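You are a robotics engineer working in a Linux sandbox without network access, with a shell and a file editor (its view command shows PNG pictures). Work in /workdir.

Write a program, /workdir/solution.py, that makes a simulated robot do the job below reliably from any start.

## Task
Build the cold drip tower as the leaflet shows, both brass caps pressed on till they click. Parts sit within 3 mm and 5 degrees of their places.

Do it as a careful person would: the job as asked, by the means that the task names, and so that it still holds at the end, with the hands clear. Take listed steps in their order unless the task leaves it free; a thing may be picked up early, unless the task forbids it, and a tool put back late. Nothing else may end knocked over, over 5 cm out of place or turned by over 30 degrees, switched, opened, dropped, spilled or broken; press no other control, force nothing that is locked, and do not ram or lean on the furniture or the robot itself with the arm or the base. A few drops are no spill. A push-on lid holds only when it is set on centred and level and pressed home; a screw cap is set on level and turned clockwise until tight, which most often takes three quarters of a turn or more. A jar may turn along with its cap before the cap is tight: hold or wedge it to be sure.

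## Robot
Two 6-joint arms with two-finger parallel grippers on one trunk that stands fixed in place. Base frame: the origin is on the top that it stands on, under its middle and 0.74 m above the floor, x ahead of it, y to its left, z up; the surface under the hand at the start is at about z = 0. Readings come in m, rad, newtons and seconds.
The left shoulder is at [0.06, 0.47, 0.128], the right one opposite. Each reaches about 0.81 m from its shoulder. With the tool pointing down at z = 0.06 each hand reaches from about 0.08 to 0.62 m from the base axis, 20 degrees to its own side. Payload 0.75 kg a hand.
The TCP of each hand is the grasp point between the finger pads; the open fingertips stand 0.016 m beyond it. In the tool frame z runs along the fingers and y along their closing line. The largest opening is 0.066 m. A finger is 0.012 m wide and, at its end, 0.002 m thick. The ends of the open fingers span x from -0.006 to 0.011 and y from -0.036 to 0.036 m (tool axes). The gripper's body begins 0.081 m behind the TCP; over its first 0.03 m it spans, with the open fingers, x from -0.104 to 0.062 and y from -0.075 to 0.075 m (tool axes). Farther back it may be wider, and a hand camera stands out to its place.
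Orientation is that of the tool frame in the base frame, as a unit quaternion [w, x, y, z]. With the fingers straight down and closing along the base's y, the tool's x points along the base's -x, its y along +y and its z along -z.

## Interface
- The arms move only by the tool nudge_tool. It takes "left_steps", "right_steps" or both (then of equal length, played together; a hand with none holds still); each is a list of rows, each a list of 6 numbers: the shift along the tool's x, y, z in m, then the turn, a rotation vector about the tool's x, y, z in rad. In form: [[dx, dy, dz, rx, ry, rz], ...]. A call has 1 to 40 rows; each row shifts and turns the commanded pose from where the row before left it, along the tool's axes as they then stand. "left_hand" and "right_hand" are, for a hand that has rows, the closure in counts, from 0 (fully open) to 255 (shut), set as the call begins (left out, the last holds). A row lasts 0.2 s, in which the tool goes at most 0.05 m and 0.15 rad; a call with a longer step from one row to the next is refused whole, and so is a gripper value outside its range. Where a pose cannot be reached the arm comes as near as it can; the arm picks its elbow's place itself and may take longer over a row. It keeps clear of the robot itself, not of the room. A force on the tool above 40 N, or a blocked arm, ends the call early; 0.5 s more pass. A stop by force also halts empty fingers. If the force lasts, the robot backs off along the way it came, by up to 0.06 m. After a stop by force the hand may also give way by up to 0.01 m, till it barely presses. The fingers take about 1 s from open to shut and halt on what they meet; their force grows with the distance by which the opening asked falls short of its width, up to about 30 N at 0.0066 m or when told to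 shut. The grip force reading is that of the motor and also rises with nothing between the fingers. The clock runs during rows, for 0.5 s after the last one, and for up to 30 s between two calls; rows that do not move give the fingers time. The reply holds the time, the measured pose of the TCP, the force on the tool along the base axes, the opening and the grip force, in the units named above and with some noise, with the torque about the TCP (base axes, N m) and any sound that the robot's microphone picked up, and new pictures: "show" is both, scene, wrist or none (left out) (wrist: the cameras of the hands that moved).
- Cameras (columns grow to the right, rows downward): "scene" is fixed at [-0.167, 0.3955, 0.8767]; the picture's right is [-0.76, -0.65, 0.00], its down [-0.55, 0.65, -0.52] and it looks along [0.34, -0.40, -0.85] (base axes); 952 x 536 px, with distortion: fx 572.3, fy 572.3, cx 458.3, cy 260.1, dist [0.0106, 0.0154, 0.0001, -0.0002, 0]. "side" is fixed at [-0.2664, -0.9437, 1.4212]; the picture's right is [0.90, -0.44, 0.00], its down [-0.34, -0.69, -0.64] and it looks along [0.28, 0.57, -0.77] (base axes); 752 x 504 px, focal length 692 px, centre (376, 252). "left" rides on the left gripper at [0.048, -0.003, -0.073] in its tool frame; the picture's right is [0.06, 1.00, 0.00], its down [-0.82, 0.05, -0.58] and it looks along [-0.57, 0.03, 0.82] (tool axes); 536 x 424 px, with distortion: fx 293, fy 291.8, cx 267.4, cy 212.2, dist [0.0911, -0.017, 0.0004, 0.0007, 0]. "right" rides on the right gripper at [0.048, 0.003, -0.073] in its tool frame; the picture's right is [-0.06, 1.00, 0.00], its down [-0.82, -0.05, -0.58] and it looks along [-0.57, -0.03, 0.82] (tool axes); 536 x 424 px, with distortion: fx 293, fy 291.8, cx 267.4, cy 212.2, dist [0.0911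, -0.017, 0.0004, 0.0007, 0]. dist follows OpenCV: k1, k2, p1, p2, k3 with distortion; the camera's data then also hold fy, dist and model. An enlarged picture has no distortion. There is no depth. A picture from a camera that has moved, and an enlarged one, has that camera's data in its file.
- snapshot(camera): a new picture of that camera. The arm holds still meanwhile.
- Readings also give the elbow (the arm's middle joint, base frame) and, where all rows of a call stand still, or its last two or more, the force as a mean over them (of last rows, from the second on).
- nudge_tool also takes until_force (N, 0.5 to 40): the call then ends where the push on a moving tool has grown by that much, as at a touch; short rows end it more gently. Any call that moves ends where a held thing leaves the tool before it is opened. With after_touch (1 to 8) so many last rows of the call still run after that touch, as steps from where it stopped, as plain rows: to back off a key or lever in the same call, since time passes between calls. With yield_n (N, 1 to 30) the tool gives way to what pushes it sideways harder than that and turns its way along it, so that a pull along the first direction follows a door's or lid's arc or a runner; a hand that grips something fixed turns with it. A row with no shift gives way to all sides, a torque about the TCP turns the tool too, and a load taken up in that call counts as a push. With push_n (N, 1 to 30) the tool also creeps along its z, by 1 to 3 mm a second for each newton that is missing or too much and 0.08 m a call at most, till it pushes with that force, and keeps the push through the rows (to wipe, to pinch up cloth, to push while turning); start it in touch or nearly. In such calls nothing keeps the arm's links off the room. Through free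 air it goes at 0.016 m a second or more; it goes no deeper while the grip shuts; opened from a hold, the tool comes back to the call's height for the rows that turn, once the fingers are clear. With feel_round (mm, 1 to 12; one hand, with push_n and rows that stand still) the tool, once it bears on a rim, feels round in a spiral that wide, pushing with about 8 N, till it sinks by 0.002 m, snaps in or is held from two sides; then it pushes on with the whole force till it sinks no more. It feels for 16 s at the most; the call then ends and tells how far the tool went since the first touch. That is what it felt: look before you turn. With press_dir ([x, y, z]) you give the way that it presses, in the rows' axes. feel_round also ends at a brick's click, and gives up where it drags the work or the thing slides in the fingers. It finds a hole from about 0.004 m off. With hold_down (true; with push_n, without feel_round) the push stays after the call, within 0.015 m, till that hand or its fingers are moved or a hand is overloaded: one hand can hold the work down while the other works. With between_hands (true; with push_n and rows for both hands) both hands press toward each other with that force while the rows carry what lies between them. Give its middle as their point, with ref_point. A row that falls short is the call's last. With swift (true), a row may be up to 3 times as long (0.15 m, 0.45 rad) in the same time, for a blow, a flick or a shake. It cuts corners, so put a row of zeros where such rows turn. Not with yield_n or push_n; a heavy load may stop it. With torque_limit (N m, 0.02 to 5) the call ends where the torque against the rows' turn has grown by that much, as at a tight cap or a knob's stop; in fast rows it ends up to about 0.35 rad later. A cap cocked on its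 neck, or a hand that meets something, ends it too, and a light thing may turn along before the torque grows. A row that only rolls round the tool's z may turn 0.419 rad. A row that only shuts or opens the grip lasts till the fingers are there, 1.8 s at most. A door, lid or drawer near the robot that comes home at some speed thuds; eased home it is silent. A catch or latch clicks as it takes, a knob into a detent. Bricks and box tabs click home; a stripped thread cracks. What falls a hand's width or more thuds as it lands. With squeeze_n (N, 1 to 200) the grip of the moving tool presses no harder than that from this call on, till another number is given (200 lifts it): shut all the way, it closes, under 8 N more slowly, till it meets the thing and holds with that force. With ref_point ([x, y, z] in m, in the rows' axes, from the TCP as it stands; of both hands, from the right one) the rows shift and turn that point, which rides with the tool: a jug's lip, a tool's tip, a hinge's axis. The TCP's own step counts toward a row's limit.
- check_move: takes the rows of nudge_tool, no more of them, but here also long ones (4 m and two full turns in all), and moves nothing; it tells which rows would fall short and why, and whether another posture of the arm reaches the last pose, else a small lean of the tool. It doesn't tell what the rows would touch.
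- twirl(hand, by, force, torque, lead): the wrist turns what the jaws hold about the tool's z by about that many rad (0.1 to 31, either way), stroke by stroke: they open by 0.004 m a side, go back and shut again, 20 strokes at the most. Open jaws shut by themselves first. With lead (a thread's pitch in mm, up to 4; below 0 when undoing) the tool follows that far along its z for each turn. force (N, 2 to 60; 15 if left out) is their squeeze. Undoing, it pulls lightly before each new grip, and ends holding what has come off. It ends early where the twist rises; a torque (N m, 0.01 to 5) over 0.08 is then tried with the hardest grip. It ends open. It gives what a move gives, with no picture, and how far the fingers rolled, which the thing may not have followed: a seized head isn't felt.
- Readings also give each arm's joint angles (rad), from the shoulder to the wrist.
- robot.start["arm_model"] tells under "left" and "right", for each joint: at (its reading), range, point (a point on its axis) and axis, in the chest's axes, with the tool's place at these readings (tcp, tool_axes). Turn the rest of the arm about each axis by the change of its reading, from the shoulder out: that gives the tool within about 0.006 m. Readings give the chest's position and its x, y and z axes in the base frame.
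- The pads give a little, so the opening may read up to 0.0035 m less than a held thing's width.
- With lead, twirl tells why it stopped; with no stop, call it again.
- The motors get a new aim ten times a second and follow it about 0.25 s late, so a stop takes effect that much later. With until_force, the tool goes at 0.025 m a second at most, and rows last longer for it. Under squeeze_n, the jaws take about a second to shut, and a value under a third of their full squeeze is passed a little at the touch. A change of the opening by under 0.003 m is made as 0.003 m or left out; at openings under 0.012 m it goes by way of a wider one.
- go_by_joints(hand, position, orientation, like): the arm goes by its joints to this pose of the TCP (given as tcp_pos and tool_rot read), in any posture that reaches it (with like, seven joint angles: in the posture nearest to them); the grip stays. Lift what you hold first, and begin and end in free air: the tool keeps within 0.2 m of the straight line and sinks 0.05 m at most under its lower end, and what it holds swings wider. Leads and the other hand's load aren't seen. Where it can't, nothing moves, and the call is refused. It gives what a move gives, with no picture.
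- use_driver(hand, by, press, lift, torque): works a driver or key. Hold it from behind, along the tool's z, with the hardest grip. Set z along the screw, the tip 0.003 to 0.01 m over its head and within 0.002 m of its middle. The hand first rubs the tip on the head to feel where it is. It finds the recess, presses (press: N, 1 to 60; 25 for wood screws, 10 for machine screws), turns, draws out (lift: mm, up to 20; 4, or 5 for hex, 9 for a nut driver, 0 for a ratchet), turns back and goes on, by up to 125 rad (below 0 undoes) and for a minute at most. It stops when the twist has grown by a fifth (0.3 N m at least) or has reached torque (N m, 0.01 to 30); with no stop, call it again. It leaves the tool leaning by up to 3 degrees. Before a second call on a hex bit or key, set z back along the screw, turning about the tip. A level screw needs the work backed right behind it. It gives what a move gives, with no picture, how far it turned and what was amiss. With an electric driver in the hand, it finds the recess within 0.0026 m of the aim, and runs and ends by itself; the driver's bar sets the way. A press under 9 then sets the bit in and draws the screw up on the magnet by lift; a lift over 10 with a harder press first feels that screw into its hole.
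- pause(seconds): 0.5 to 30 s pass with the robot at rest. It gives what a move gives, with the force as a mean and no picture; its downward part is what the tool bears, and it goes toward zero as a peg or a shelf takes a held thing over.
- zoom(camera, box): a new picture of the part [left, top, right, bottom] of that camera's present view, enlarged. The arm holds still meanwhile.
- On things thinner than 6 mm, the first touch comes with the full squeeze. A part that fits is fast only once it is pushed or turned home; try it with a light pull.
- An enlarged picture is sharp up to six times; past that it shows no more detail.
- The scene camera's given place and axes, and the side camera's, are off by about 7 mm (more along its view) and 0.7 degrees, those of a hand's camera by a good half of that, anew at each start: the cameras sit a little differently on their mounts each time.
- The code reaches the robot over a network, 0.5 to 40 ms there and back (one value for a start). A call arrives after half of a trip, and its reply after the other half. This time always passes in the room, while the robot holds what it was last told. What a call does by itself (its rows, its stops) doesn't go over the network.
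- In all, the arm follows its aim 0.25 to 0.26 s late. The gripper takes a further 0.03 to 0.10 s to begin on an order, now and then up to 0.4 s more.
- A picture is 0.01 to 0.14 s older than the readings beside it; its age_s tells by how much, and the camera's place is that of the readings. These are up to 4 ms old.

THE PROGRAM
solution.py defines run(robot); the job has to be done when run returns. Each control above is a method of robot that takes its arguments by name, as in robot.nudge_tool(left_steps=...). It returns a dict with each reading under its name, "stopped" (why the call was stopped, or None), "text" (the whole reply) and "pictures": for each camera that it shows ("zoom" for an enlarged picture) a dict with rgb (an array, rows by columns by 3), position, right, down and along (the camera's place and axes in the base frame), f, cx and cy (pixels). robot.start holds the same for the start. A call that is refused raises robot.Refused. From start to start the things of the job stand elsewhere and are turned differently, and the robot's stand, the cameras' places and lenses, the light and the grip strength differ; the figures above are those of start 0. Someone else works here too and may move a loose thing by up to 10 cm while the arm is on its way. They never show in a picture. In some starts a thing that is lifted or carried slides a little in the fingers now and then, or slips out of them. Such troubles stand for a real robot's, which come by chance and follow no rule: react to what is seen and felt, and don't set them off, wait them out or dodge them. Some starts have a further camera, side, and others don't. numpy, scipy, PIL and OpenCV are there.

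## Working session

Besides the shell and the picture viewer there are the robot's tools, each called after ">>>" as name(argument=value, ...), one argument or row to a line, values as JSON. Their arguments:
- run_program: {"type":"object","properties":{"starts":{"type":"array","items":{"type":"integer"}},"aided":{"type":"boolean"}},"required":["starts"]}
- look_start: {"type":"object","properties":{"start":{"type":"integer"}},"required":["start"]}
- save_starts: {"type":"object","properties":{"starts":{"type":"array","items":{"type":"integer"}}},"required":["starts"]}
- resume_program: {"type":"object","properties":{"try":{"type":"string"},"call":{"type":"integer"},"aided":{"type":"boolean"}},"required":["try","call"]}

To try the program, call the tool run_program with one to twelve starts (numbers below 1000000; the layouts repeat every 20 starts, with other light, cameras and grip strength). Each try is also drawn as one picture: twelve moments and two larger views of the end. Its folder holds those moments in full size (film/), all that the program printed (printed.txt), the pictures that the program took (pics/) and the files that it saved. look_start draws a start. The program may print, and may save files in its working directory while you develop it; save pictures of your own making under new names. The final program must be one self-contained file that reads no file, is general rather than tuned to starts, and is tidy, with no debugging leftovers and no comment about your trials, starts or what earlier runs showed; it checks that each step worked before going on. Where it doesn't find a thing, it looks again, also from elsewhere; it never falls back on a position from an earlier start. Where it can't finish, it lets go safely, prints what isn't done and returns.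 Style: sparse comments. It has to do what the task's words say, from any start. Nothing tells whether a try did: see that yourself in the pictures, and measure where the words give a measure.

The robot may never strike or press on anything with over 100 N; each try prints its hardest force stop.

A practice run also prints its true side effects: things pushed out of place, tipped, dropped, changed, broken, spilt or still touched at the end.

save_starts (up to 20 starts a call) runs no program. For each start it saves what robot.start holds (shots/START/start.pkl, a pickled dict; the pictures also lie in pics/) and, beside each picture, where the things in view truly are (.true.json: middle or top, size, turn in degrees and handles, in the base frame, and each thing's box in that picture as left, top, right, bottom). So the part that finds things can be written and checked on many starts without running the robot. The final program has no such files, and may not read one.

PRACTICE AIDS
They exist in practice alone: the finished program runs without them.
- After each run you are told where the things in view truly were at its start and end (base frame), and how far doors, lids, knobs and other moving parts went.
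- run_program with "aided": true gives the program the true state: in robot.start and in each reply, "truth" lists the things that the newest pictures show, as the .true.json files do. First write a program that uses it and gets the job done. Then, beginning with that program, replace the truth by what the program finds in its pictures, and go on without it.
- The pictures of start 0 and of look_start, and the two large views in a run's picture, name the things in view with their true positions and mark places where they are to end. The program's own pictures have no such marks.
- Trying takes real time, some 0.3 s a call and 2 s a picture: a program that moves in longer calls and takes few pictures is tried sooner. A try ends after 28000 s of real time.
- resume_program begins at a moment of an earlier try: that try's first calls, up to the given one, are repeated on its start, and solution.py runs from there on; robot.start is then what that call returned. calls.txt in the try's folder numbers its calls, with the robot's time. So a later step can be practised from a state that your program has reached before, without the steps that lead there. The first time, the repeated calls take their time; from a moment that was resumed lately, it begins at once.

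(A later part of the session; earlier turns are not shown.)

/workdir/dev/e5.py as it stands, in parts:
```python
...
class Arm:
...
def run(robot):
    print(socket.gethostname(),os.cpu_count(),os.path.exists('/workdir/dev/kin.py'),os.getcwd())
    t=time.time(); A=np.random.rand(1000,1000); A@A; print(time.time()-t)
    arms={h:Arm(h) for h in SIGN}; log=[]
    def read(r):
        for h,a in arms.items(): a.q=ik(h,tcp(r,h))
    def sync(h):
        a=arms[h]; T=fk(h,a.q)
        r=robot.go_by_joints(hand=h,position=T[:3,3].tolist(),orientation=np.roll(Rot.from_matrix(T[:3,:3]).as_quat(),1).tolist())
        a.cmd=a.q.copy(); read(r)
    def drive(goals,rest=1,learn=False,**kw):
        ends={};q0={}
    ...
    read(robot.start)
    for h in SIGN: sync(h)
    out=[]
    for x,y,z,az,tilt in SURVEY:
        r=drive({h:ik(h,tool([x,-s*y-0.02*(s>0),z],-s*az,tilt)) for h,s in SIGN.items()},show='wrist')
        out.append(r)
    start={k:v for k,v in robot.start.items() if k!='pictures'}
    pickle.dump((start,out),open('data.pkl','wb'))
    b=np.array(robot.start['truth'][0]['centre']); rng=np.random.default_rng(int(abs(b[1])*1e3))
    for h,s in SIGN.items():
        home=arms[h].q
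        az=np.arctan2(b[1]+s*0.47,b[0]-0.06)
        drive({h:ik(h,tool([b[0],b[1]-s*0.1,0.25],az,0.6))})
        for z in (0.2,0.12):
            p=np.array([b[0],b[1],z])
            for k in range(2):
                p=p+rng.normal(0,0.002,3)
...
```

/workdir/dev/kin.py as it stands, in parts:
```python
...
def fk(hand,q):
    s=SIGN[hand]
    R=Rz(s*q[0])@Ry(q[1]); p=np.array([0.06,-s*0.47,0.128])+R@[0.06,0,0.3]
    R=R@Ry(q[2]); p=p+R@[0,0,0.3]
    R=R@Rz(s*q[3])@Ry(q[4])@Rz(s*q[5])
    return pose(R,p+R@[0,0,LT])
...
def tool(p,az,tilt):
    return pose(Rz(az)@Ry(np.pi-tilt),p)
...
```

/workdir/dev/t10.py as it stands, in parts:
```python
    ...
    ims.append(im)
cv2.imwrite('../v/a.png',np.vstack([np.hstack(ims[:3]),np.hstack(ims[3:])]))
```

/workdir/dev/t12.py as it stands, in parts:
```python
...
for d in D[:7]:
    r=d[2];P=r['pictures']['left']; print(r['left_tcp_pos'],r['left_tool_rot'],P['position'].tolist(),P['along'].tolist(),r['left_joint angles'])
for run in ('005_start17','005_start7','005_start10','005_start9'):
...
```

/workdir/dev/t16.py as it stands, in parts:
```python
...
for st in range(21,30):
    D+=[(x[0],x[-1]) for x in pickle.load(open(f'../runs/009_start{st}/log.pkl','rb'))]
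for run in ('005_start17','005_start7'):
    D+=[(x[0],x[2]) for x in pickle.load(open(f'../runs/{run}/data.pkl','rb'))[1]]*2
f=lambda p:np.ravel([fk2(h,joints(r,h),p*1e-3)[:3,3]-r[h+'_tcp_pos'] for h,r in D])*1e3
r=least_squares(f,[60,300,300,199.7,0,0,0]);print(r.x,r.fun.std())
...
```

```bash
cd /workdir/dev; cat > m1.py <<'E'
"""Builds the cold drip tower with two arms, guided by the hand cameras."""
import itertools

import cv2
import numpy as np
from scipy.spatial.transform import Rotation

MM = 1e-3
UP = np.array([0.0, 0.0, 1.0])
norm = np.linalg.norm


# Poses

def rot(v):
    return Rotation.from_rotvec(v).as_matrix()


def rotvec(R):
    return Rotation.from_matrix(R).as_rotvec()


def about(axis, angle):
    """Rotations about a coordinate axis, for an array of angles."""
    i, j = (axis + 1) % 3, (axis + 2) % 3
    R = np.zeros(np.shape(angle) + (3, 3))
    R[..., axis, axis] = 1
    R[..., i, i] = R[..., j, j] = np.cos(angle)
    R[..., j, i] = np.sin(angle)
    R[..., i, j] = -np.sin(angle)
    return R


def pose(p=(0, 0, 0), R=np.eye(3)):
    T = np.zeros(np.broadcast_shapes(np.shape(p)[:-1], np.shape(R)[:-2]) + (4, 4))
    T[..., :3, :3], T[..., :3, 3], T[..., 3, 3] = R, p, 1
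    return T


def inv(T):
    R = np.swapaxes(T[..., :3, :3], -1, -2)
    return pose(-(R @ T[..., :3, 3:])[..., 0], R)


def apply(T, X):
    if np.ndim(X) == 1:
        return T[..., :3, :3] @ X + T[..., :3, 3]
    return X @ np.swapaxes(T[..., :3, :3], -1, -2) + T[..., None, :3, 3]


def twist(v):
    v = np.asarray(v, float)
    return pose(v[..., :3], rot(v[..., 3:]))


def untwist(T):
    return np.concatenate([T[..., :3, 3], rotvec(T[..., :3, :3])], -1)


def adjoint(T):
    R, A = T[:3, :3], np.zeros((6, 6))
    A[:3, :3] = A[3:, 3:] = R
    A[:3, 3:] = np.cross(T[:3, 3], R, axisb=0, axisc=0)
    return A


def shifted(T, d):
    return pose(T[..., :3, 3] + d, T[..., :3, :3])


def grid(*axes):
    return np.stack(np.meshgrid(*axes, indexing='ij'), -1).reshape(-1, len(axes))


def pointing(p, heading, tilt):
    """Tool pose with the fingers down, leaning towards the heading by tilt."""
    return pose(p, about(2, heading) @ about(1, np.pi - np.asarray(tilt)))


# Arm kinematics; side is -1 for the left arm and 1 for the right

SIDE = {'left': -1, 'right': 1}
UPPER, FORE, HAND = np.array([0.0596, 0, 0.3]), 0.3, 0.1997
AXES = (2, 1, 1, 2, 1, 2)


def shoulder(side):
    return np.array([0.06, -0.47 * side, 0.128])


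def flange(side):
    return pose([0, 0, HAND], rot([0, -0.0008, 0.0008 * side]))


def links(side, q):
    """Frames of the six joints and of the tool."""
    offsets = (shoulder(side), (0, 0, 0), UPPER, (0, 0, FORE), (0, 0, 0), (0, 0, 0))
    T, frames = np.eye(4), []
    for j, (axis, offset) in enumerate(zip(AXES, offsets)):
        T = T @ pose(offset, about(axis, q[..., j] * (side if axis == 2 else 1)))
        frames.append(T)
    return frames + [T @ flange(side)]


def forward(side, q):
    return links(side, q)[-1]


def inverse(side, T):
    """Joint angles for tool poses; NaN where they are out of reach."""
    T = T @ inv(flange(side))
    w = T[..., :3, 3] - shoulder(side)
    heading, a = np.arctan2(w[..., 1], w[..., 0]), norm(UPPER)
    c = ((w * w).sum(-1) - a * a - FORE ** 2) / (2 * a * FORE)
    bend, crook = np.arccos(np.where(abs(c) <= 1, c, np.nan)), np.arctan2(UPPER[0], UPPER[2])
    lift = np.arctan2(norm(w[..., :2], axis=-1), w[..., 2]) - np.arctan2(FORE * np.sin(bend), a + FORE * c) - crook
    M = np.swapaxes(about(2, heading) @ about(1, lift + bend + crook), -1, -2) @ T[..., :3, :3]
    return np.stack([side * heading, lift, bend + crook, side * np.arctan2(M[..., 1, 2], M[..., 0, 2]),
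                     np.arccos(np.clip(M[..., 2, 2], -1, 1)), side * np.arctan2(M[..., 2, 1], -M[..., 2, 0])], -1)


def jacobian(side, q):
    """Shift and turn of the tool, in base axes, for each joint."""
    frames = links(side, q)
    axes = np.array([F[:3, a] * (side if a == 2 else 1) for F, a in zip(frames, AXES)])
    levers = frames[-1][:3, 3] - np.array([F[:3, 3] for F in frames[:6]])
    return np.vstack([np.cross(axes, levers).T, axes.T])


def gap(A, B):
    """Shift and turn from pose A to pose B, in base axes."""
    return np.r_[B[:3, 3] - A[:3, 3], rotvec(B[:3, :3] @ A[:3, :3].T)]


def read_joints(hand, reply):
    """Joint angles that best agree with the rounded readings."""
    q = np.delete(np.array(reply[hand + '_joint angles']), 2)
    T = pose(reply[hand + '_tcp_pos'], Rotation.from_quat(np.roll(reply[hand + '_tool_rot'], -1)).as_matrix())
    w = np.repeat([12.0, 1.0], 3)
    J = jacobian(SIDE[hand], q) * w[:, None]
    return q + np.linalg.solve(J.T @ J + np.eye(6), J.T @ (gap(forward(SIDE[hand], q), T) * w))
E
cat > t17.py <<'E'
from m1 import *
import pickle,kin
import matplotlib; matplotlib.use('Agg'); import matplotlib.pyplot as plt
np.set_printoptions(linewidth=200,suppress=True,precision=1)
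fig,ax=plt.subplots(4,5,figsize=(18,11))
for i,st in enumerate((23,26)):
  L=pickle.load(open(f'../runs/009_start{st}/log.pkl','rb'))
  for k,hand in enumerate(SIDE):
    Q=np.array([read_joints(h,r) for h,g,e,q0,q,d,learn,r in L if h==hand]); C=np.array([inverse(SIDE[h],kin.fk(h,e)) for h,g,e,q0,q,d,learn,r in L if h==hand])
    for j in range(5):
        a=ax[i*2+k,j]; dq=np.diff(Q[:,j])*1e3; lag=(C-Q)[1:,j]*1e3
        a.scatter(np.arcsinh(dq),lag,c=np.arange(len(dq)),cmap='jet',s=14); a.grid()
plt.tight_layout();plt.savefig('../v/a.png',dpi=70)
E
python3 t17.py
```

```text
Traceback (most recent call last):
  File "/workdir/dev/t17.py", line 3, in <module>
    import matplotlib; matplotlib.use('Agg'); import matplotlib.pyplot as plt
    ^^^^^^^^^^^^^^^^^
ModuleNotFoundError: No module named 'matplotlib'
```

View /workdir/v/a.png

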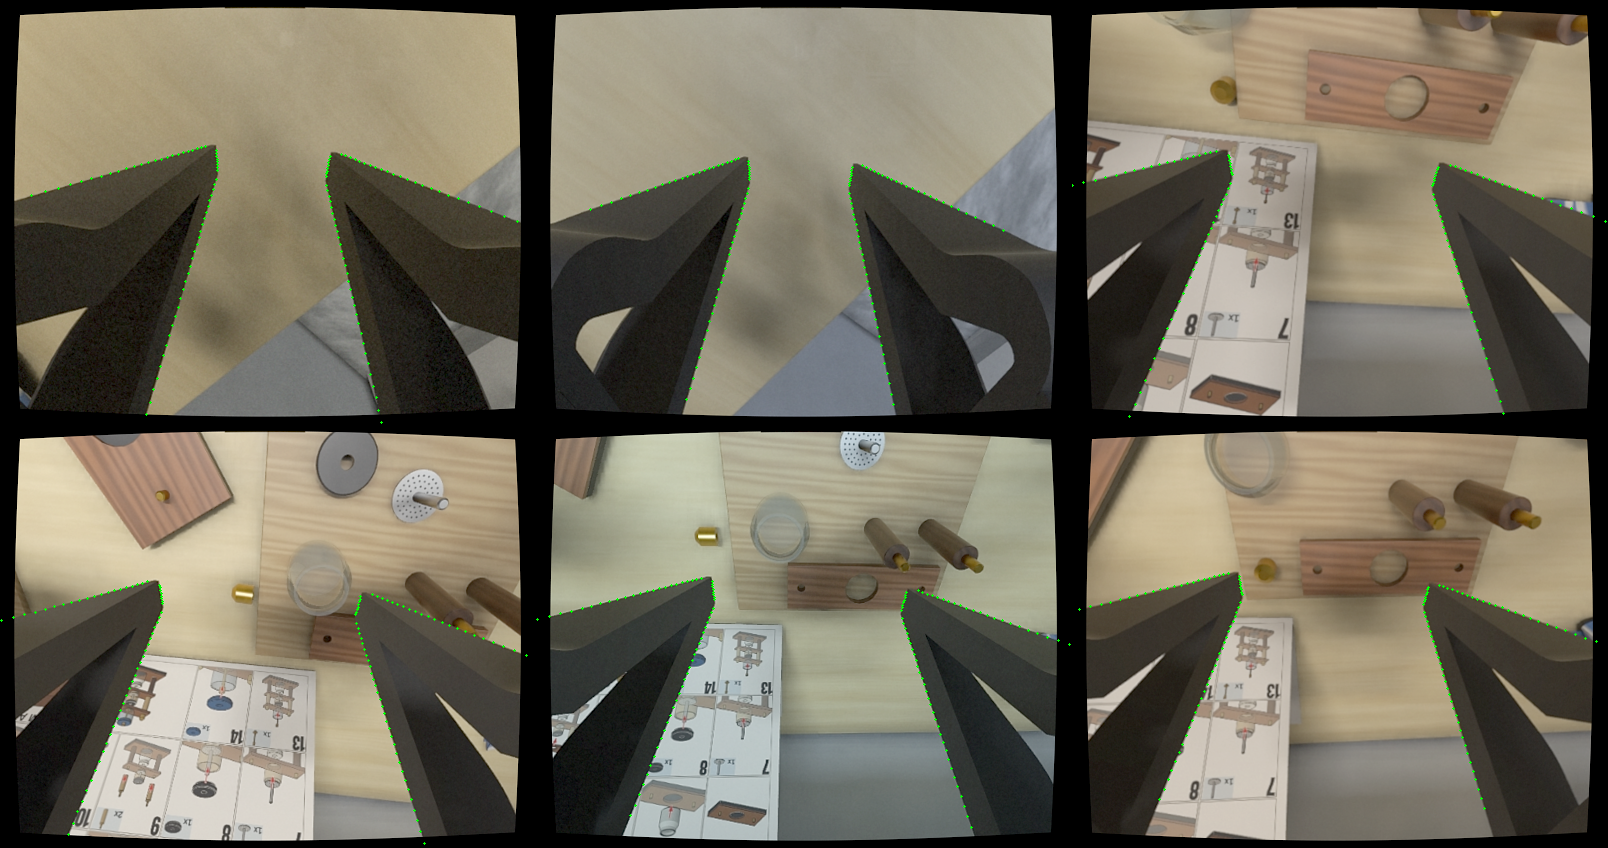

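```bash
cd /workdir/dev; cat > plot.py <<'E'
import numpy as np,cv2
def scatter(x,y,c=None,xr=None,yr=None,size=(300,220),title=''):
    im=np.full((size[1],size[0],3),255,np.uint8); x=np.asarray(x,float);y=np.asarray(y,float)
    xr=xr or (x.min()-1e-9,x.max()); yr=yr or (y.min()-1e-9,y.max())
    f=lambda a,b:(int((a-xr[0])/(xr[1]-xr[0])*(size[0]-40)+30),int(size[1]-15-(b-yr[0])/(yr[1]-yr[0])*(size[1]-30)))
    for b in np.linspace(*yr,5): cv2.line(im,f(xr[0],b),f(xr[1],b),(210,210,210)); cv2.putText(im,'%.3g'%b,(0,f(0,b)[1]),0,.33,(0,0,0))
    for a in np.linspace(*xr,5): cv2.line(im,f(a,yr[0]),f(a,yr[1]),(210,210,210)); cv2.putText(im,'%.3g'%a,(f(a,0)[0]-10,size[1]-3),0,.33,(0,0,0))
    c=np.linspace(0,1,len(x)) if c is None else np.asarray(c,float)
    col=cv2.applyColorMap((255*(c-c.min())/(np.ptp(c)+1e-9)).astype(np.uint8)[:,None],cv2.COLORMAP_TURBO)[:,0]
    for a,b,k in zip(x,y,col): cv2.circle(im,f(a,b),2,k.tolist(),-1)
    cv2.putText(im,title,(40,11),0,.4,(0,0,0)); return im
E
cat > t17.py <<'E'
from m1 import *
import pickle,kin,plot
rows=[]
for i,st in enumerate((23,26)):
  L=pickle.load(open(f'../runs/009_start{st}/log.pkl','rb'))
  for k,hand in enumerate(SIDE):
    Q=np.array([read_joints(h,r) for h,g,e,q0,q,d,learn,r in L if h==hand]); C=np.array([inverse(SIDE[h],kin.fk(h,e)) for h,g,e,q0,q,d,learn,r in L if h==hand])
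    rows.append(np.hstack([plot.scatter(np.arcsinh(np.diff(Q[:,j])*1e3),(C-Q)[1:,j]*1e3,xr=(-8,8),yr=[(-10,10),(-50,10),(-30,10),(-20,20),(-20,20)][j],title=f'{st} {hand} {j}') for j in range(5)]))
cv2.imwrite('../v/a.png',np.vstack(rows))
E
python3 t17.py
```

```text
(no output)
```

View /workdir/v/a.png

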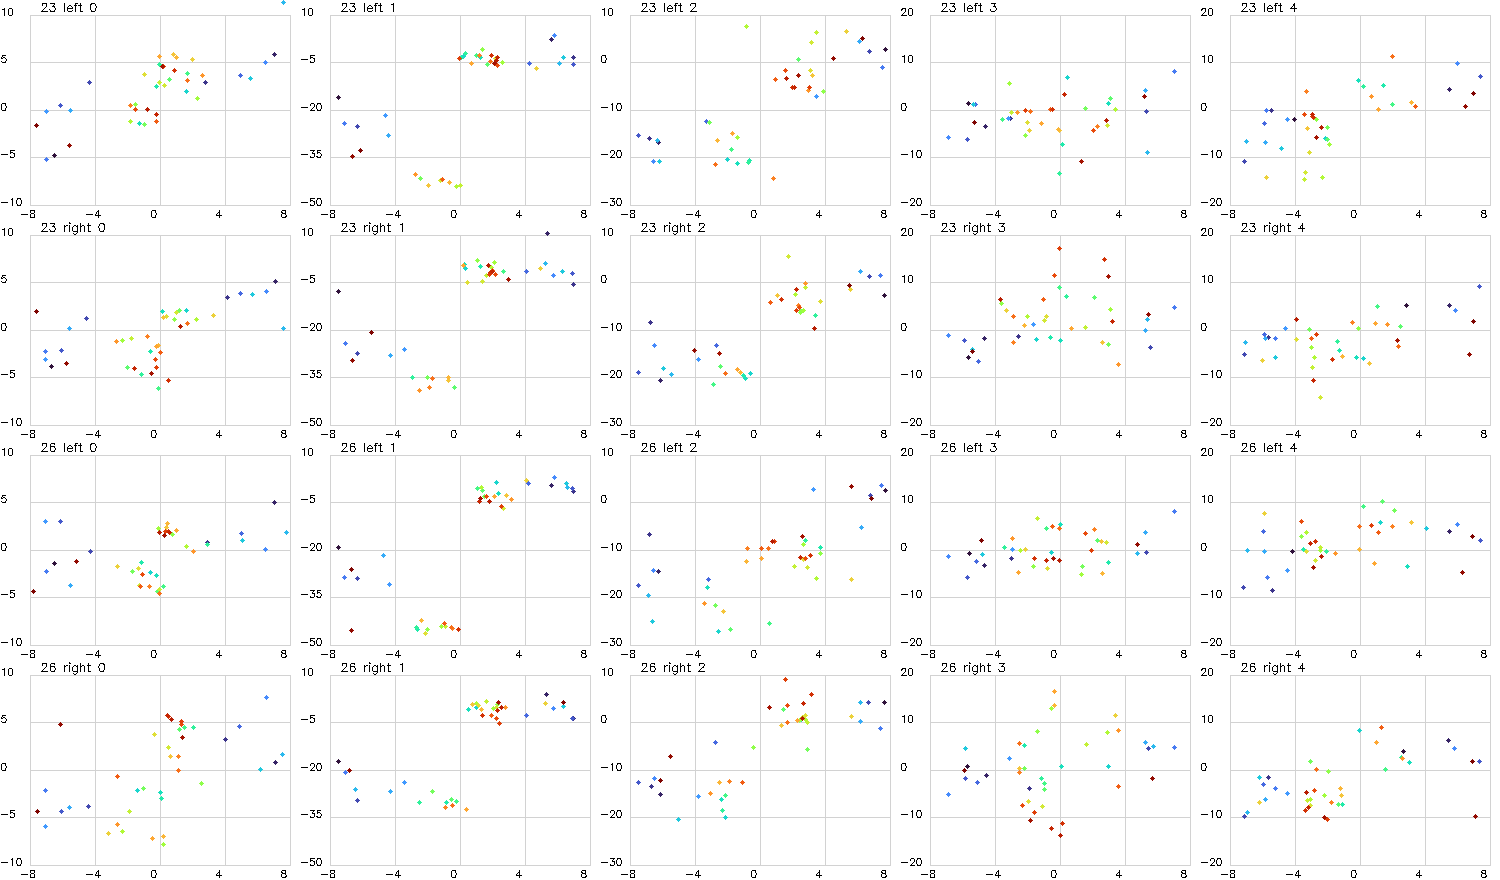

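```bash
cd /workdir/dev; cat > e6.py <<'E'
import pickle,re
def rows_of(Ts): return untwist(inv(Ts[:-1])@Ts[1:]).tolist()
def run(robot):
    h='left'; s=-1; out=[]
    def sync(h,T):
        return robot.go_by_joints(hand=h,position=T[:3,3].tolist(),orientation=np.roll(Rotation.from_matrix(T[:3,:3]).as_quat(),1).tolist())
    sync('right',pointing([0.3,-0.5,0.25],0,0))
    T=pointing([0.3,0.0,0.2],-1.1,0.55); r=sync(h,T); q=inverse(s,T)
    for name,T2 in [(f'r{rr} z{z} t{t} a{a} roll{ro}',pointing([0.06+rr*np.cos(1.0),0.47-rr*np.sin(1.0),z],-1.0+a,t)@pose(R=about(2,ro))) for rr,z,t,a,ro in
        [(.55,.05,.55,0,0),(.55,.2,.55,0,0),(.55,.3,.7,0,0),(.62,.1,.7,0,0),(.5,.1,0,0,0),(.5,.1,0,0,1.57),(.5,.1,0,0,-1.57),(.4,.1,0,0,0),(.3,.1,0,0,0),(.2,.1,0,0,0),(.55,.1,.6,.5,0),(.55,.1,.6,1.,0),(.55,.1,.6,-.5,0),(.55,.1,.6,-1.,0),(.45,.1,.6,-1.5,0),(.45,.1,.6,1.5,0)]]:
        q2=inverse(s,T2)
        if np.isnan(q2).any(): continue
        Q=np.vstack([np.linspace(q,q2,9),q2+np.outer(np.arange(1,31)*0.025+0.1,[1,0,0,0,0,0])])
        r=robot.check_move(left_steps=rows_of(forward(s,Q)))
        m=re.search(r'row (\d+)',r['text']); k=int(m.group(1)) if m else None
        print(name,np.round(Q[k],2) if k else None, np.round(forward(s,Q[k])[:3,3],3) if k else '')
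    print(r['text'][:600],r.keys())
    def step(name,q2):
        nonlocal q
        r=robot.nudge_tool(left_steps=rows_of(forward(s,np.array([q,q2])))); q=q2
        out.append((name,q,read_joints(h,r),r))
    E=np.eye(6)
    for j,d,pre in ((0,0.0004,0.02),(2,0.001,0.03),(4,0.001,0.03),(1,0.0005,0.04),(4,-0.001,-0.03),(0,-0.0004,-0.02)):
        step('pre',q+E[j]*pre)
        for k in range(22): step(j,q+E[j]*d)
    for k in range(22): step('z',inverse(s,shifted(forward(s,q),[0,0,-0.001])))
    pickle.dump(out,open('data.pkl','wb'))
E
cat m1.py e6.py > ../solution.py
```

```text
(no output)
```

>>> run_program(
  starts=[7],
)

```text
start 7: the program ran to its end; ended at 119 s after 178 calls; force stops 0; side effects: none; picture: runs/010_start7/film.png
truly, at the start (base frame, m): drip tower base middle [0.298, -0.017, 0.017], turned 143.0 degrees; long dark post middle [0.368, 0.33, 0.064], turned -90.0 degrees; short pale post middle [0.368, -0.31, 0.057], turned -90.0 degrees; wooden deck middle [0.427, 0.346, 0.015], turned 91.0 degrees; long dark post middle [0.368, 0.27, 0.064], turned -90.0 degrees; short pale post middle [0.368, -0.37, 0.057], turned -90.0 degrees; wooden deck middle [0.436, -0.305, 0.015], turned -90.0 degrees; glass carafe middle [0.325, 0.155, 0.04], turned 25.0 degrees; white carafe lid middle [0.234, 0.179, 0.017], turned 115.0 degrees; amber coffee chamber middle [0.293, 0.325, 0.037], turned -90.0 degrees; filter plunger middle [0.31, 0.259, 0.037], turned 57.0 degrees; black chamber lid middle [0.204, 0.311, 0.017], turned 116.0 degrees; blue water glass middle [0.271, -0.197, 0.04], turned 139.0 degrees; drip needle middle [0.397, -0.158, 0.051], turned 27.0 degrees; blue lid middle [0.286, -0.379, 0.017],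 turned 11.0 degrees; brass cap middle [0.436, 0.142, 0.021], turned -90.0 degrees
truly, at the end (base frame, m): drip tower base middle [0.298, -0.017, 0.017], turned 143.0 degrees; long dark post middle [0.368, 0.33, 0.064], turned -90.0 degrees; short pale post middle [0.368, -0.31, 0.057], turned -90.0 degrees; wooden deck middle [0.427, 0.346, 0.015], turned 91.0 degrees; long dark post middle [0.368, 0.27, 0.064], turned -90.0 degrees; short pale post middle [0.368, -0.37, 0.057], turned -90.0 degrees; wooden deck middle [0.436, -0.305, 0.015], turned -90.0 degrees; glass carafe middle [0.325, 0.155, 0.04], turned 25.0 degrees; white carafe lid middle [0.234, 0.179, 0.017], turned 115.0 degrees; amber coffee chamber middle [0.293, 0.325, 0.037], turned -90.0 degrees; filter plunger middle [0.31, 0.259, 0.037], turned 57.0 degrees; black chamber lid middle [0.204, 0.311, 0.017], turned 116.0 degrees; blue water glass middle [0.271, -0.197, 0.04], turned 139.0 degrees; drip needle middle [0.397, -0.158, 0.051], turned 27.0 degrees; blue lid middle [0.286, -0.379, 0.017], turned 11.0 degrees; brass cap middle [0.436, 0.142, 0.021], turned -90.0 degrees
r0.55 z0.05 t0.55 a0 roll0 [ 1.35  0.46  1.64 -0.    0.5  -0.  ] [ 0.18  -0.067  0.05 ]
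r0.55 z0.2 t0.55 a0 roll0 [ 1.35  0.3   1.35 -0.    0.93 -0.  ] [ 0.18  -0.067  0.2  ]
r0.55 z0.3 t0.7 a0 roll0 [ 1.35  0.22  1.19 -0.    1.02 -0.  ] [ 0.18  -0.067  0.3  ]
r0.62 z0.1 t0.7 a0 roll0 [ 1.35  0.55  1.35 -0.    0.53 -0.  ] [ 0.196 -0.135  0.1  ]
r0.5 z0.1 t0 a0 roll0 [ 1.35  0.54  1.22 -0.    1.39 -0.  ] [ 0.17  -0.018  0.1  ]
r0.5 z0.1 t0 a0 roll1.57 [ 1.35  0.54  1.22 -0.    1.39 -1.57] [ 0.17  -0.018  0.1  ]
r0.5 z0.1 t0 a0 roll-1.57 [1.35 0.54 1.22 0.   1.39 1.57] [ 0.17  -0.018  0.1  ]
r0.4 z0.1 t0 a0 roll0 [ 1.35  0.21  1.73 -0.    1.2  -0.  ] [0.148 0.08  0.1  ]
r0.3 z0.1 t0 a0 roll0 [ 1.35 -0.09  2.12 -0.    1.11 -0.  ] [0.126 0.177 0.1  ]
r0.2 z0.1 t0 a0 roll0 [ 1.38 -0.43  2.44 -0.    1.14 -0.  ] [0.099 0.274 0.1  ]
r0.55 z0.1 t0.6 a0.5 roll0 [ 1.37  0.42  1.54 -0.5   0.74  0.92] [ 0.233 -0.052  0.1  ]
r0.55 z0.1 t0.6 a1.0 roll0 [ 1.37  0.56  1.29 -0.62  1.12  1.42] [ 0.272 -0.037  0.1  ]
r0.55 z0.1 t0.6 a-0.5 roll0 [ 1.36  0.42  1.54  0.5   0.74 -0.92] [ 0.113 -0.077  0.1  ]
r0.55 z0.1 t0.6 a-1.0 roll0 [ 1.36  0.56  1.29  0.62  1.12 -1.42] [ 0.071 -0.08   0.1  ]
r0.45 z0.1 t0.6 a-1.5 roll0 [ 1.35  0.42  1.53  0.6   1.35 -1.93] [0.047 0.02  0.1  ]
r0.45 z0.1 t0.6 a1.5 roll0 [ 1.37  0.42  1.53 -0.6   1.35  1.93] [0.254 0.064 0.1  ]
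left hand would fall short: row 9, 10, 11, 12, 13, 14, 15, 16, 17, 18, 19, 20, 21, 22, 23, 24, 25, 26, 27, 28, 29, 30, 31, 32, 33, 34, 35, 36, 37, 38 (row 9: the arm would meet the robot's body; short by 0.017 m and 0.035 rad; no clear posture reaches the last pose from here) dict_keys(['stopped', 'text', 'left hand would fall short', 'pictures'])
```

```bash
cd /workdir/dev; cat > t18.py <<'E'
from m1 import *
import pickle
np.set_printoptions(linewidth=200,suppress=True,precision=1)
D=pickle.load(open('../runs/010_start7/data.pkl','rb'))
names=[]
for i in range(0,len(D),23):
    B=D[i:i+23]; print('block',B[1][0],'lag0',(B[0][1]-B[0][2])*1e3,'lag end',(B[-1][1]-B[-1][2])*1e3)
    Q=np.array([b[2] for b in B]); P=np.array([b[3]['left_tcp_pos'] for b in B]); Pc=np.array([forward(-1,b[1])[:3,3] for b in B])
    if B[1][0]=='z': print(((P-Pc)*1e3).T); print((np.array([b[1] for b in B])-Q).T[:5]*1e3)
    else:
        j=B[1][0]; print((Q[:,j]-Q[0,j])*1e3); print('   others',(Q[-1]-Q[0])*1e3, 'maxstep',abs(np.diff(Q,axis=0)).max(0)*1e3)
E
python3 t18.py
```

```text
block 0 lag0 [ 3.5 -2.8 -2.  -0.5 -2.3  0.8] lag end [ 1.  -7.5 -5.5  4.4 -2.5 -5.6]
[ 0.   0.2  0.4  2.   2.1  2.   2.2  2.4  2.7  2.9  4.2  4.3  5.4  5.6  6.1  6.1  9.2  9.9  9.9  9.8  9.9 11.2 11.3]
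   others [11.3  4.7  3.6 -4.9  0.2  6.4] maxstep [3.1 0.9 1.7 1.4 4.4 7.7]
block 2 lag0 [ 0.7 -8.  -4.2 -1.6  4.   3.6] lag end [  0.1 -10.2  -2.8  -0.8  -1.4   0.2]
[ 0.   1.1  0.9  5.1  6.2  5.5  5.6  6.   6.   7.8  8.7 14.8 15.5 16.9 17.3 17.5 17.1 17.2 17.3 17.5 18.7 18.8 20.6]
   others [ 0.6  2.2 20.6 -0.8  5.4  3.4] maxstep [0.5 0.7 6.2 3.8 6.4 2.4]
block 4 lag0 [ 0.6 -9.6 -4.3  1.7  0.9  0.8] lag end [  0.9 -11.   -6.3   0.8   0.7  -1. ]
[ 0.   3.3  4.4  4.3  4.2  5.1  5.1  5.3 10.2 10.6 10.5  9.8 10.1 22.3 22.2 22.9 22.9 22.9 22.8 22.2 22.2 22.1 22.2]
   others [-0.3  1.3  1.9  0.8 22.2  1.9] maxstep [ 0.3  0.5  1.   2.5 12.2  1.7]
block 1 lag0 [-0.1 -0.3 -6.4  4.4  1.2 -2.6] lag end [-1.1  1.8 -9.6  3.4 -2.3 -2.5]
[0.  3.  3.3 3.4 3.7 3.5 4.1 4.2 4.3 4.5 4.8 5.2 4.9 5.2 5.5 5.4 5.5 5.5 6.1 8.1 8.1 8.8 8.8]
   others [ 1.   8.8  3.3  1.   3.5 -0. ] maxstep [0.7 3.  1.5 1.1 4.4 0.7]
block 4 lag0 [ -0.1   0.6  -9.5   0.8 -12.7  -0.9] lag end [-0.5 -5.1 -8.1  1.4 -4.8  0.2]
[  0.   -0.2  -2.4  -2.1  -2.1  -2.9  -3.   -4.4  -5.  -11.1 -16.8 -16.5 -17.7 -17.1 -17.3 -17.3 -17.3 -17.6 -17.3 -29.8 -29.8 -29.9 -29.9]
   others [  0.4   5.7  -1.4  -0.6 -29.9  -1. ] maxstep [ 0.3  1.6  0.8  1.2 12.5  1.1]
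block 0 lag0 [-2.9 -5.9 -7.4  1.1 -3.1  2.6] lag end [ -2.2  -7.7 -10.2  -2.   -1.    0.5]
[ 0.  -1.3 -1.8 -2.  -2.7 -3.8 -3.6 -3.8 -3.8 -3.9 -4.2 -4.1 -6.8 -7.  -7.3 -7.4 -7.5 -7.7 -7.9 -8.4 -8.8 -9.3 -9.5]
   others [-9.5  1.8  2.8  3.1 -2.1  2.1] maxstep [2.7 0.4 0.8 1.2 0.8 5.8]
block z lag0 [-2.  -7.  -8.1 -2.  -3.9 -0.7] lag end [ -0.5  -3.6   5.9   0.  -11.9  -0.2]
[[-2.3 -2.1 -2.1 -1.6 -1.5 -1.4 -1.4 -1.4 -1.2 -1.6 -1.4 -1.4 -1.  -0.7 -0.6 -0.5 -0.4 -0.4 -0.5 -0.5 -0.6 -0.4]
 [ 1.7  1.4  1.5  0.8  0.8  1.   1.1  1.2  1.1  1.8  1.7  1.7  1.1  0.8  0.6  0.6  0.4  0.5  0.5  0.5  0.9  0.4]
 [-7.  -5.9 -5.1 -4.  -3.5 -2.9 -2.2 -1.4 -0.4 -1.6 -1.9 -1.1 -0.3  0.3  0.1  0.6 -0.3  0.3 -0.5  0.  -0.8 -0.7]]
[[ -2.   -2.   -1.9  -1.7  -1.5  -1.2  -1.3  -1.2  -1.   -1.1  -0.8  -0.8  -0.9  -0.4  -0.5  -0.3  -0.3  -0.3  -0.5  -0.5  -0.4  -0.5]
 [ -7.   -6.1  -5.4  -5.   -4.5  -3.6  -3.   -2.3  -1.4  -0.9  -2.3  -1.8  -1.4  -1.1  -2.4  -2.   -4.   -3.5  -4.5  -3.8  -3.4  -3.6]
 [ -8.1  -6.5  -4.6  -2.6  -1.9  -1.2   0.6   2.5   4.2  -0.2   1.3   3.3   4.3   5.4   6.9   8.1   8.2   9.8   8.8   9.4   5.9   5.9]
 [ -2.   -1.6  -1.6  -1.5  -1.4  -1.3  -0.8  -0.8  -0.7  -0.7  -1.   -1.    0.2  -0.7  -0.4  -0.4  -0.4  -0.4   0.1   0.1   0.1   0. ]
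 [ -3.9  -4.   -7.   -4.9  -5.8  -7.3 -10.2 -13.1 -14.8 -12.5 -14.  -16.8 -14.  -13.6 -14.8 -16.2 -14.9 -17.7 -16.9 -17.8 -14.6 -11.9]]
```

```bash
cd /workdir/dev; cat > t18.py <<'E'
from m1 import *
import pickle
np.set_printoptions(linewidth=220,suppress=True,precision=1,formatter={'float':lambda x:'%5.1f'%x})
D=pickle.load(open('../runs/010_start7/data.pkl','rb'))
for i in (0,23,46,92):
    B=D[i:i+23]; print('block',B[1][0])
    Q=np.array([b[2] for b in B]); 
    print(((Q-Q[0])*1e3).T)
    G=np.array([gap(forward(-1,b[1]),forward(-1,b[2])) for b in B]); G[:,:3]=G[:,:3]@about(2,-B[0][1][0]);G[:,3:]=G[:,3:]@about(2,-B[0][1][0]); print((G[:,:3]*1e3).T)
E
python3 t18.py
```

```text
block 0
[[  0.0   0.2   0.4   2.0   2.1   2.0   2.2   2.4   2.7   2.9   4.2   4.3   5.4   5.6   6.1   6.1   9.2   9.9   9.9   9.8   9.9  11.2  11.3]
 [  0.0   0.4   0.5   1.0   1.1   1.1   1.3   1.6   1.7   2.0   2.4   2.5   2.4   2.1   2.6   3.0   3.9   4.2   4.5   4.7   4.6   4.3   4.7]
 [  0.0   0.5   1.3   3.0   3.6   4.4   4.4   4.3   4.2   4.1   4.0   4.2   5.0   5.4   5.0   4.1   4.0   4.2   3.6   3.5   3.9   3.7   3.6]
 [  0.0   0.0   0.1   0.7   0.7   0.7   0.7   0.1   0.1  -0.2  -1.6  -1.5  -2.1  -2.1  -3.4  -2.8  -4.2  -4.6  -4.6  -4.4  -4.4  -4.9  -4.9]
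 [  0.0  -0.2  -0.3  -1.1  -1.1  -0.7  -0.8  -0.6  -0.6  -0.8  -1.1  -1.1  -1.9  -1.7  -1.6  -0.2  -0.8   3.7   3.4   3.2   2.1   0.4   0.2]
 [  0.0   0.1   0.1   1.4   1.5   1.4   1.5   1.6   1.7   1.8   3.8   3.9   5.5   5.6   6.7   7.2  11.0   3.3   3.3   4.0   4.0   6.4   6.4]]
[[ -0.6  -0.6  -0.8  -1.0  -1.1  -1.3  -1.3  -1.3  -1.3  -1.2  -1.1  -1.1  -1.2  -1.3  -1.2  -1.2  -1.1  -1.9  -1.7  -1.6  -1.5  -1.2  -1.1]
 [  1.8   1.9   2.0   1.2   1.4   1.7   1.7   2.0   2.0   2.2   1.9   2.0   1.8   1.9   2.0   2.2   1.0   0.9   1.1   1.3   1.5   1.1   1.2]
 [ -2.5  -2.9  -3.3  -4.1  -4.4  -4.8  -4.9  -5.0  -5.0  -5.1  -5.3  -5.4  -5.6  -5.6  -5.7  -5.7  -6.1  -6.8  -6.7  -6.7  -6.7  -6.3  -6.4]]
block 2
[[  0.0  -0.0   0.1   0.0   0.1   0.1   0.2   0.2   0.4   0.3  -0.1   0.4   0.4   0.6   0.4   0.4   0.2   0.2   0.1   0.1   0.1   0.2   0.6]
 [  0.0  -0.1   0.1  -0.0  -0.1   0.6   0.9   0.7   0.8   0.6   0.7   0.8   0.9   0.5   0.3   0.4   1.0   1.2   1.1   1.3   1.3   1.7   2.2]
 [  0.0   1.1   0.9   5.1   6.2   5.5   5.6   6.0   6.0   7.8   8.7  14.8  15.5  16.9  17.3  17.5  17.1  17.2  17.3  17.5  18.7  18.8  20.6]
 [  0.0   0.6  -0.1   0.7   0.2  -2.7  -2.8  -2.8  -3.0  -3.0  -3.1  -3.4  -3.1   0.7   1.0   1.0  -0.1  -0.1  -0.7  -0.7  -0.7  -0.9  -0.8]
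 [  0.0  -0.5   1.1   0.1  -0.7   4.5   4.4   4.4   5.4   3.6   3.5  -0.4  -0.9   1.4   1.5   1.7   8.1   8.0   8.1   7.9   6.3   7.1   5.4]
 [  0.0   1.1   3.6   3.5   3.7   5.1   5.2   5.2   5.3   5.3   5.1   5.0   3.8   3.5   3.2   3.1   3.0   3.0   3.2   3.2   3.2   3.2   3.4]]
[[  0.2   0.3   0.3  -0.3  -0.2  -0.6  -0.4  -0.3  -0.2  -0.1  -0.1  -0.6  -0.4  -0.9  -0.8  -0.7  -1.5  -1.2  -1.1  -0.8  -0.6  -0.5  -0.4]
 [  0.1   0.0   0.1  -0.0   0.0   0.5   0.5   0.4   0.4   0.4   0.6   0.4   0.4  -0.3  -0.3  -0.2   0.0   0.0   0.2   0.2   0.2   0.1  -0.0]
 [ -5.4  -5.4  -5.1  -6.3  -6.2  -6.4  -6.2  -5.9  -5.6  -5.6  -5.6  -7.3  -7.2  -7.3  -7.0  -6.7  -7.1  -6.8  -6.4  -6.2  -6.2  -6.1  -6.5]]
block 4
[[  0.0  -0.3  -0.3  -0.3  -0.3  -0.3  -0.4  -0.1  -0.3  -0.2  -0.2  -0.1  -0.3  -0.4  -0.3  -0.2  -0.2  -0.2  -0.2  -0.3  -0.4  -0.1  -0.3]
 [  0.0   0.5   0.6   0.8   0.9   1.3   1.2   1.0   1.0   0.8   0.9   0.8   1.0   1.0   1.2   1.4   1.4   1.5   1.7   1.2   1.3   1.4   1.3]
 [  0.0  -0.4  -0.8  -0.7  -0.6  -0.7  -0.4   0.6   0.5   0.7   0.8   1.7   1.7   1.3   1.1   0.4   0.4   0.5   0.6   1.4   1.5   1.7   1.9]
 [  0.0   0.7   0.7   0.7   0.7   0.4   0.4   0.5   2.9   2.8   2.8   2.9   3.4   0.8   0.8   0.7   0.7   0.7   0.7   0.7   0.8   0.7   0.8]
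 [  0.0   3.3   4.4   4.3   4.2   5.1   5.1   5.3  10.2  10.6  10.5   9.8  10.1  22.3  22.2  22.9  22.9  22.9  22.8  22.2  22.2  22.1  22.2]
 [  0.0   1.1   1.0   1.0   1.0   1.0   1.0   1.1   0.7   0.4   0.4   0.5   0.2  -0.0   0.0   0.1   0.1   0.1   0.1   0.1  -0.0   0.1   1.9]]
[[ -0.4  -0.7  -0.6  -0.5  -0.3  -0.2  -0.1  -0.2  -0.9  -0.9  -0.7  -0.6  -0.4  -2.4  -2.1  -1.9  -1.7  -1.6  -1.4  -1.3  -1.1  -1.0  -0.9]
 [  0.6   0.6   0.6   0.6   0.6   0.7   0.7   0.5   0.3   0.2   0.2   0.2   0.2   0.6   0.6   0.6   0.6   0.6   0.6   0.6   0.6   0.5   0.6]
 [ -6.5  -6.8  -6.7  -6.7  -6.7  -6.9  -6.9  -7.1  -7.4  -7.3  -7.3  -7.4  -7.5  -8.3  -8.2  -8.0  -7.9  -7.9  -7.9  -7.8  -7.9  -7.9  -7.9]]
block 4
[[  0.0  -0.0  -0.2  -0.1  -0.0   0.1  -0.1  -0.0   0.2  -0.1  -0.0   0.1   0.1  -0.1  -0.0   0.1   0.1   0.3   0.3   0.6   0.5   0.5   0.4]
 [  0.0   0.3   0.5   1.3   1.3   1.4   1.5   1.8   2.2   3.8   3.9   4.2   4.2   4.4   4.7   4.7   4.7   5.2   5.3   5.4   5.5   5.7   5.7]
 [  0.0  -0.6  -0.5  -1.1  -1.4  -1.4  -1.5  -1.6  -2.0  -2.6  -2.1  -2.0  -1.2  -1.5  -1.7  -1.7  -1.7  -2.0  -2.3  -2.1  -1.7  -1.7  -1.4]
 [  0.0  -0.0   0.2   0.2   0.3  -0.3  -0.4  -0.4   0.4   0.4  -0.8  -0.8  -0.8  -0.2  -0.2  -0.6  -0.6  -0.6  -0.6  -0.5  -0.5  -0.5  -0.6]
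 [  0.0  -0.2  -2.4  -2.1  -2.1  -2.9  -3.0  -4.4  -5.0 -11.1 -16.8 -16.5 -17.7 -17.1 -17.3 -17.3 -17.3 -17.6 -17.3 -29.8 -29.8 -29.9 -29.9]
 [  0.0  -0.0  -0.1  -0.0  -0.0  -0.4  -0.5  -0.5  -0.4  -1.1  -0.7  -0.7  -0.7  -0.3  -0.3  -1.4  -1.4  -1.4  -1.4  -1.0  -1.0  -1.0  -1.0]]
[[ -4.7  -4.7  -4.5  -4.6  -4.7  -4.7  -4.8  -4.7  -4.7  -3.6  -2.8  -3.1  -3.3  -3.5  -3.6  -3.7  -3.9  -4.0  -4.1  -2.1  -2.3  -2.5  -2.8]
 [  0.1   0.1   0.1   0.1   0.1   0.1   0.2   0.1  -0.1   0.1   0.2   0.2   0.2   0.2   0.1   0.1   0.1   0.0   0.0  -0.1  -0.1  -0.1  -0.1]
 [ -4.2  -4.2  -4.3  -4.6  -4.6  -4.6  -4.7  -4.8  -4.9  -5.1  -5.0  -5.3  -5.5  -5.6  -5.8  -5.9  -6.0  -6.2  -6.3  -5.4  -5.7  -5.9  -6.1]]
```

```bash
cd /workdir/dev; cat > t19.py <<'E'
import pickle,cv2,numpy as np,sys
s,D=pickle.load(open(f'../runs/{sys.argv[1]}/data.pkl','rb'))
ims=[cv2.resize(r['pictures'][sys.argv[2]]['rgb'][:,:,::-1],None,fx=.75,fy=.75,interpolation=cv2.INTER_AREA) for r in D]; ims.append(ims[0]*0)
cv2.imwrite('../v/a.png',np.vstack([np.hstack(ims[k:k+4]) for k in (0,4,8)]))
E
python3 t19.py 009_start23 left; cp ../v/a.png ../v/b.png; python3 t19.py 009_start25 right
```

```text
(no output)
```

View /workdir/v/b.png

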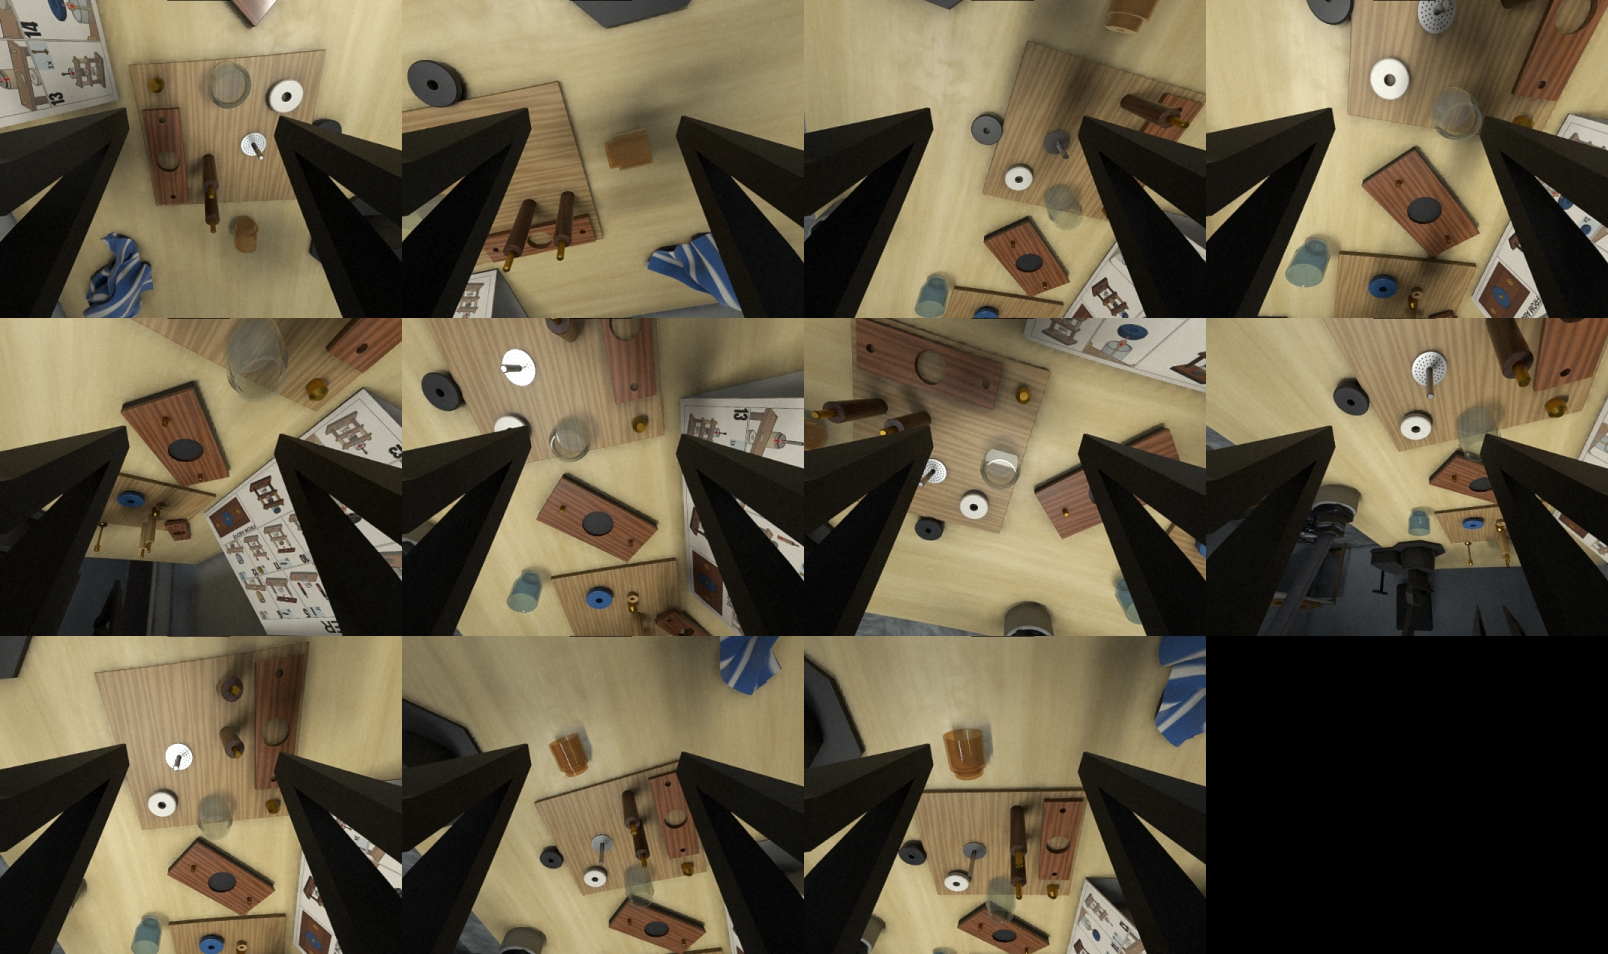

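View /workdir/v/a.png

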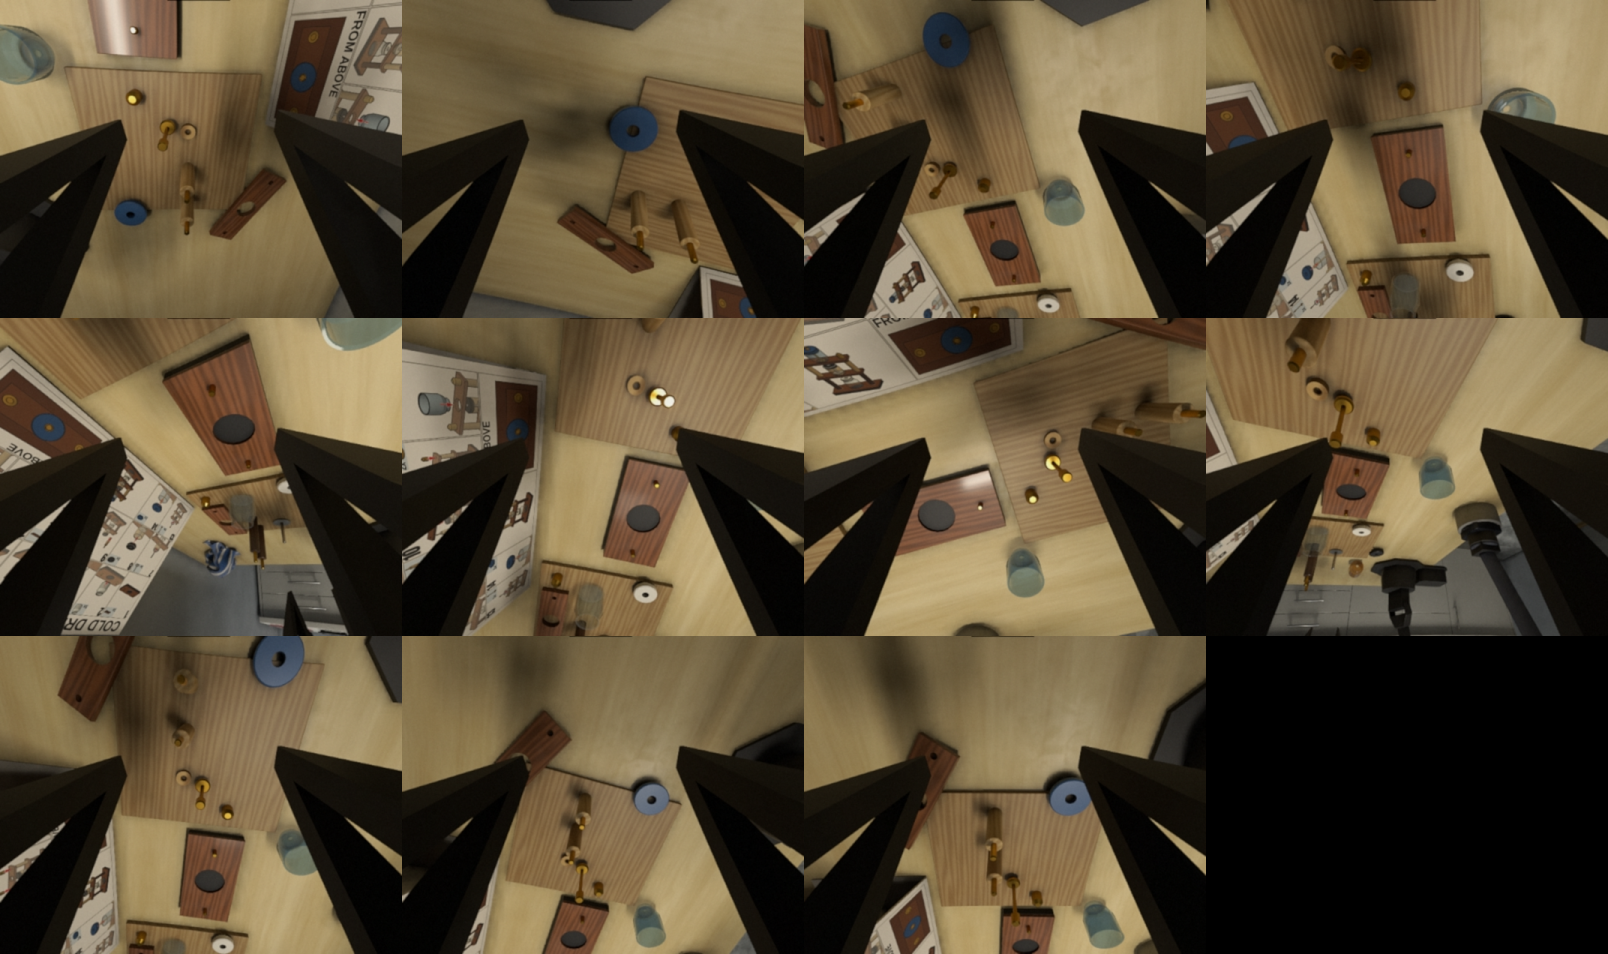

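```bash
cd /workdir/dev; python3 - <<'E'
s=open('e5.py').read()
s=s[:s.index("    b=np.array(robot.start['truth']")]
s=s.replace("    print(socket.gethostname(),os.cpu_count(),os.path.exists('/workdir/dev/kin.py'),os.getcwd())\n    t=time.time(); A=np.random.rand(1000,1000); A@A; print(time.time()-t)\n","")
open('e5b.py','w').write(s)
E
cat kin.py e5b.py > ../solution.py
```

```text
(no output)
```

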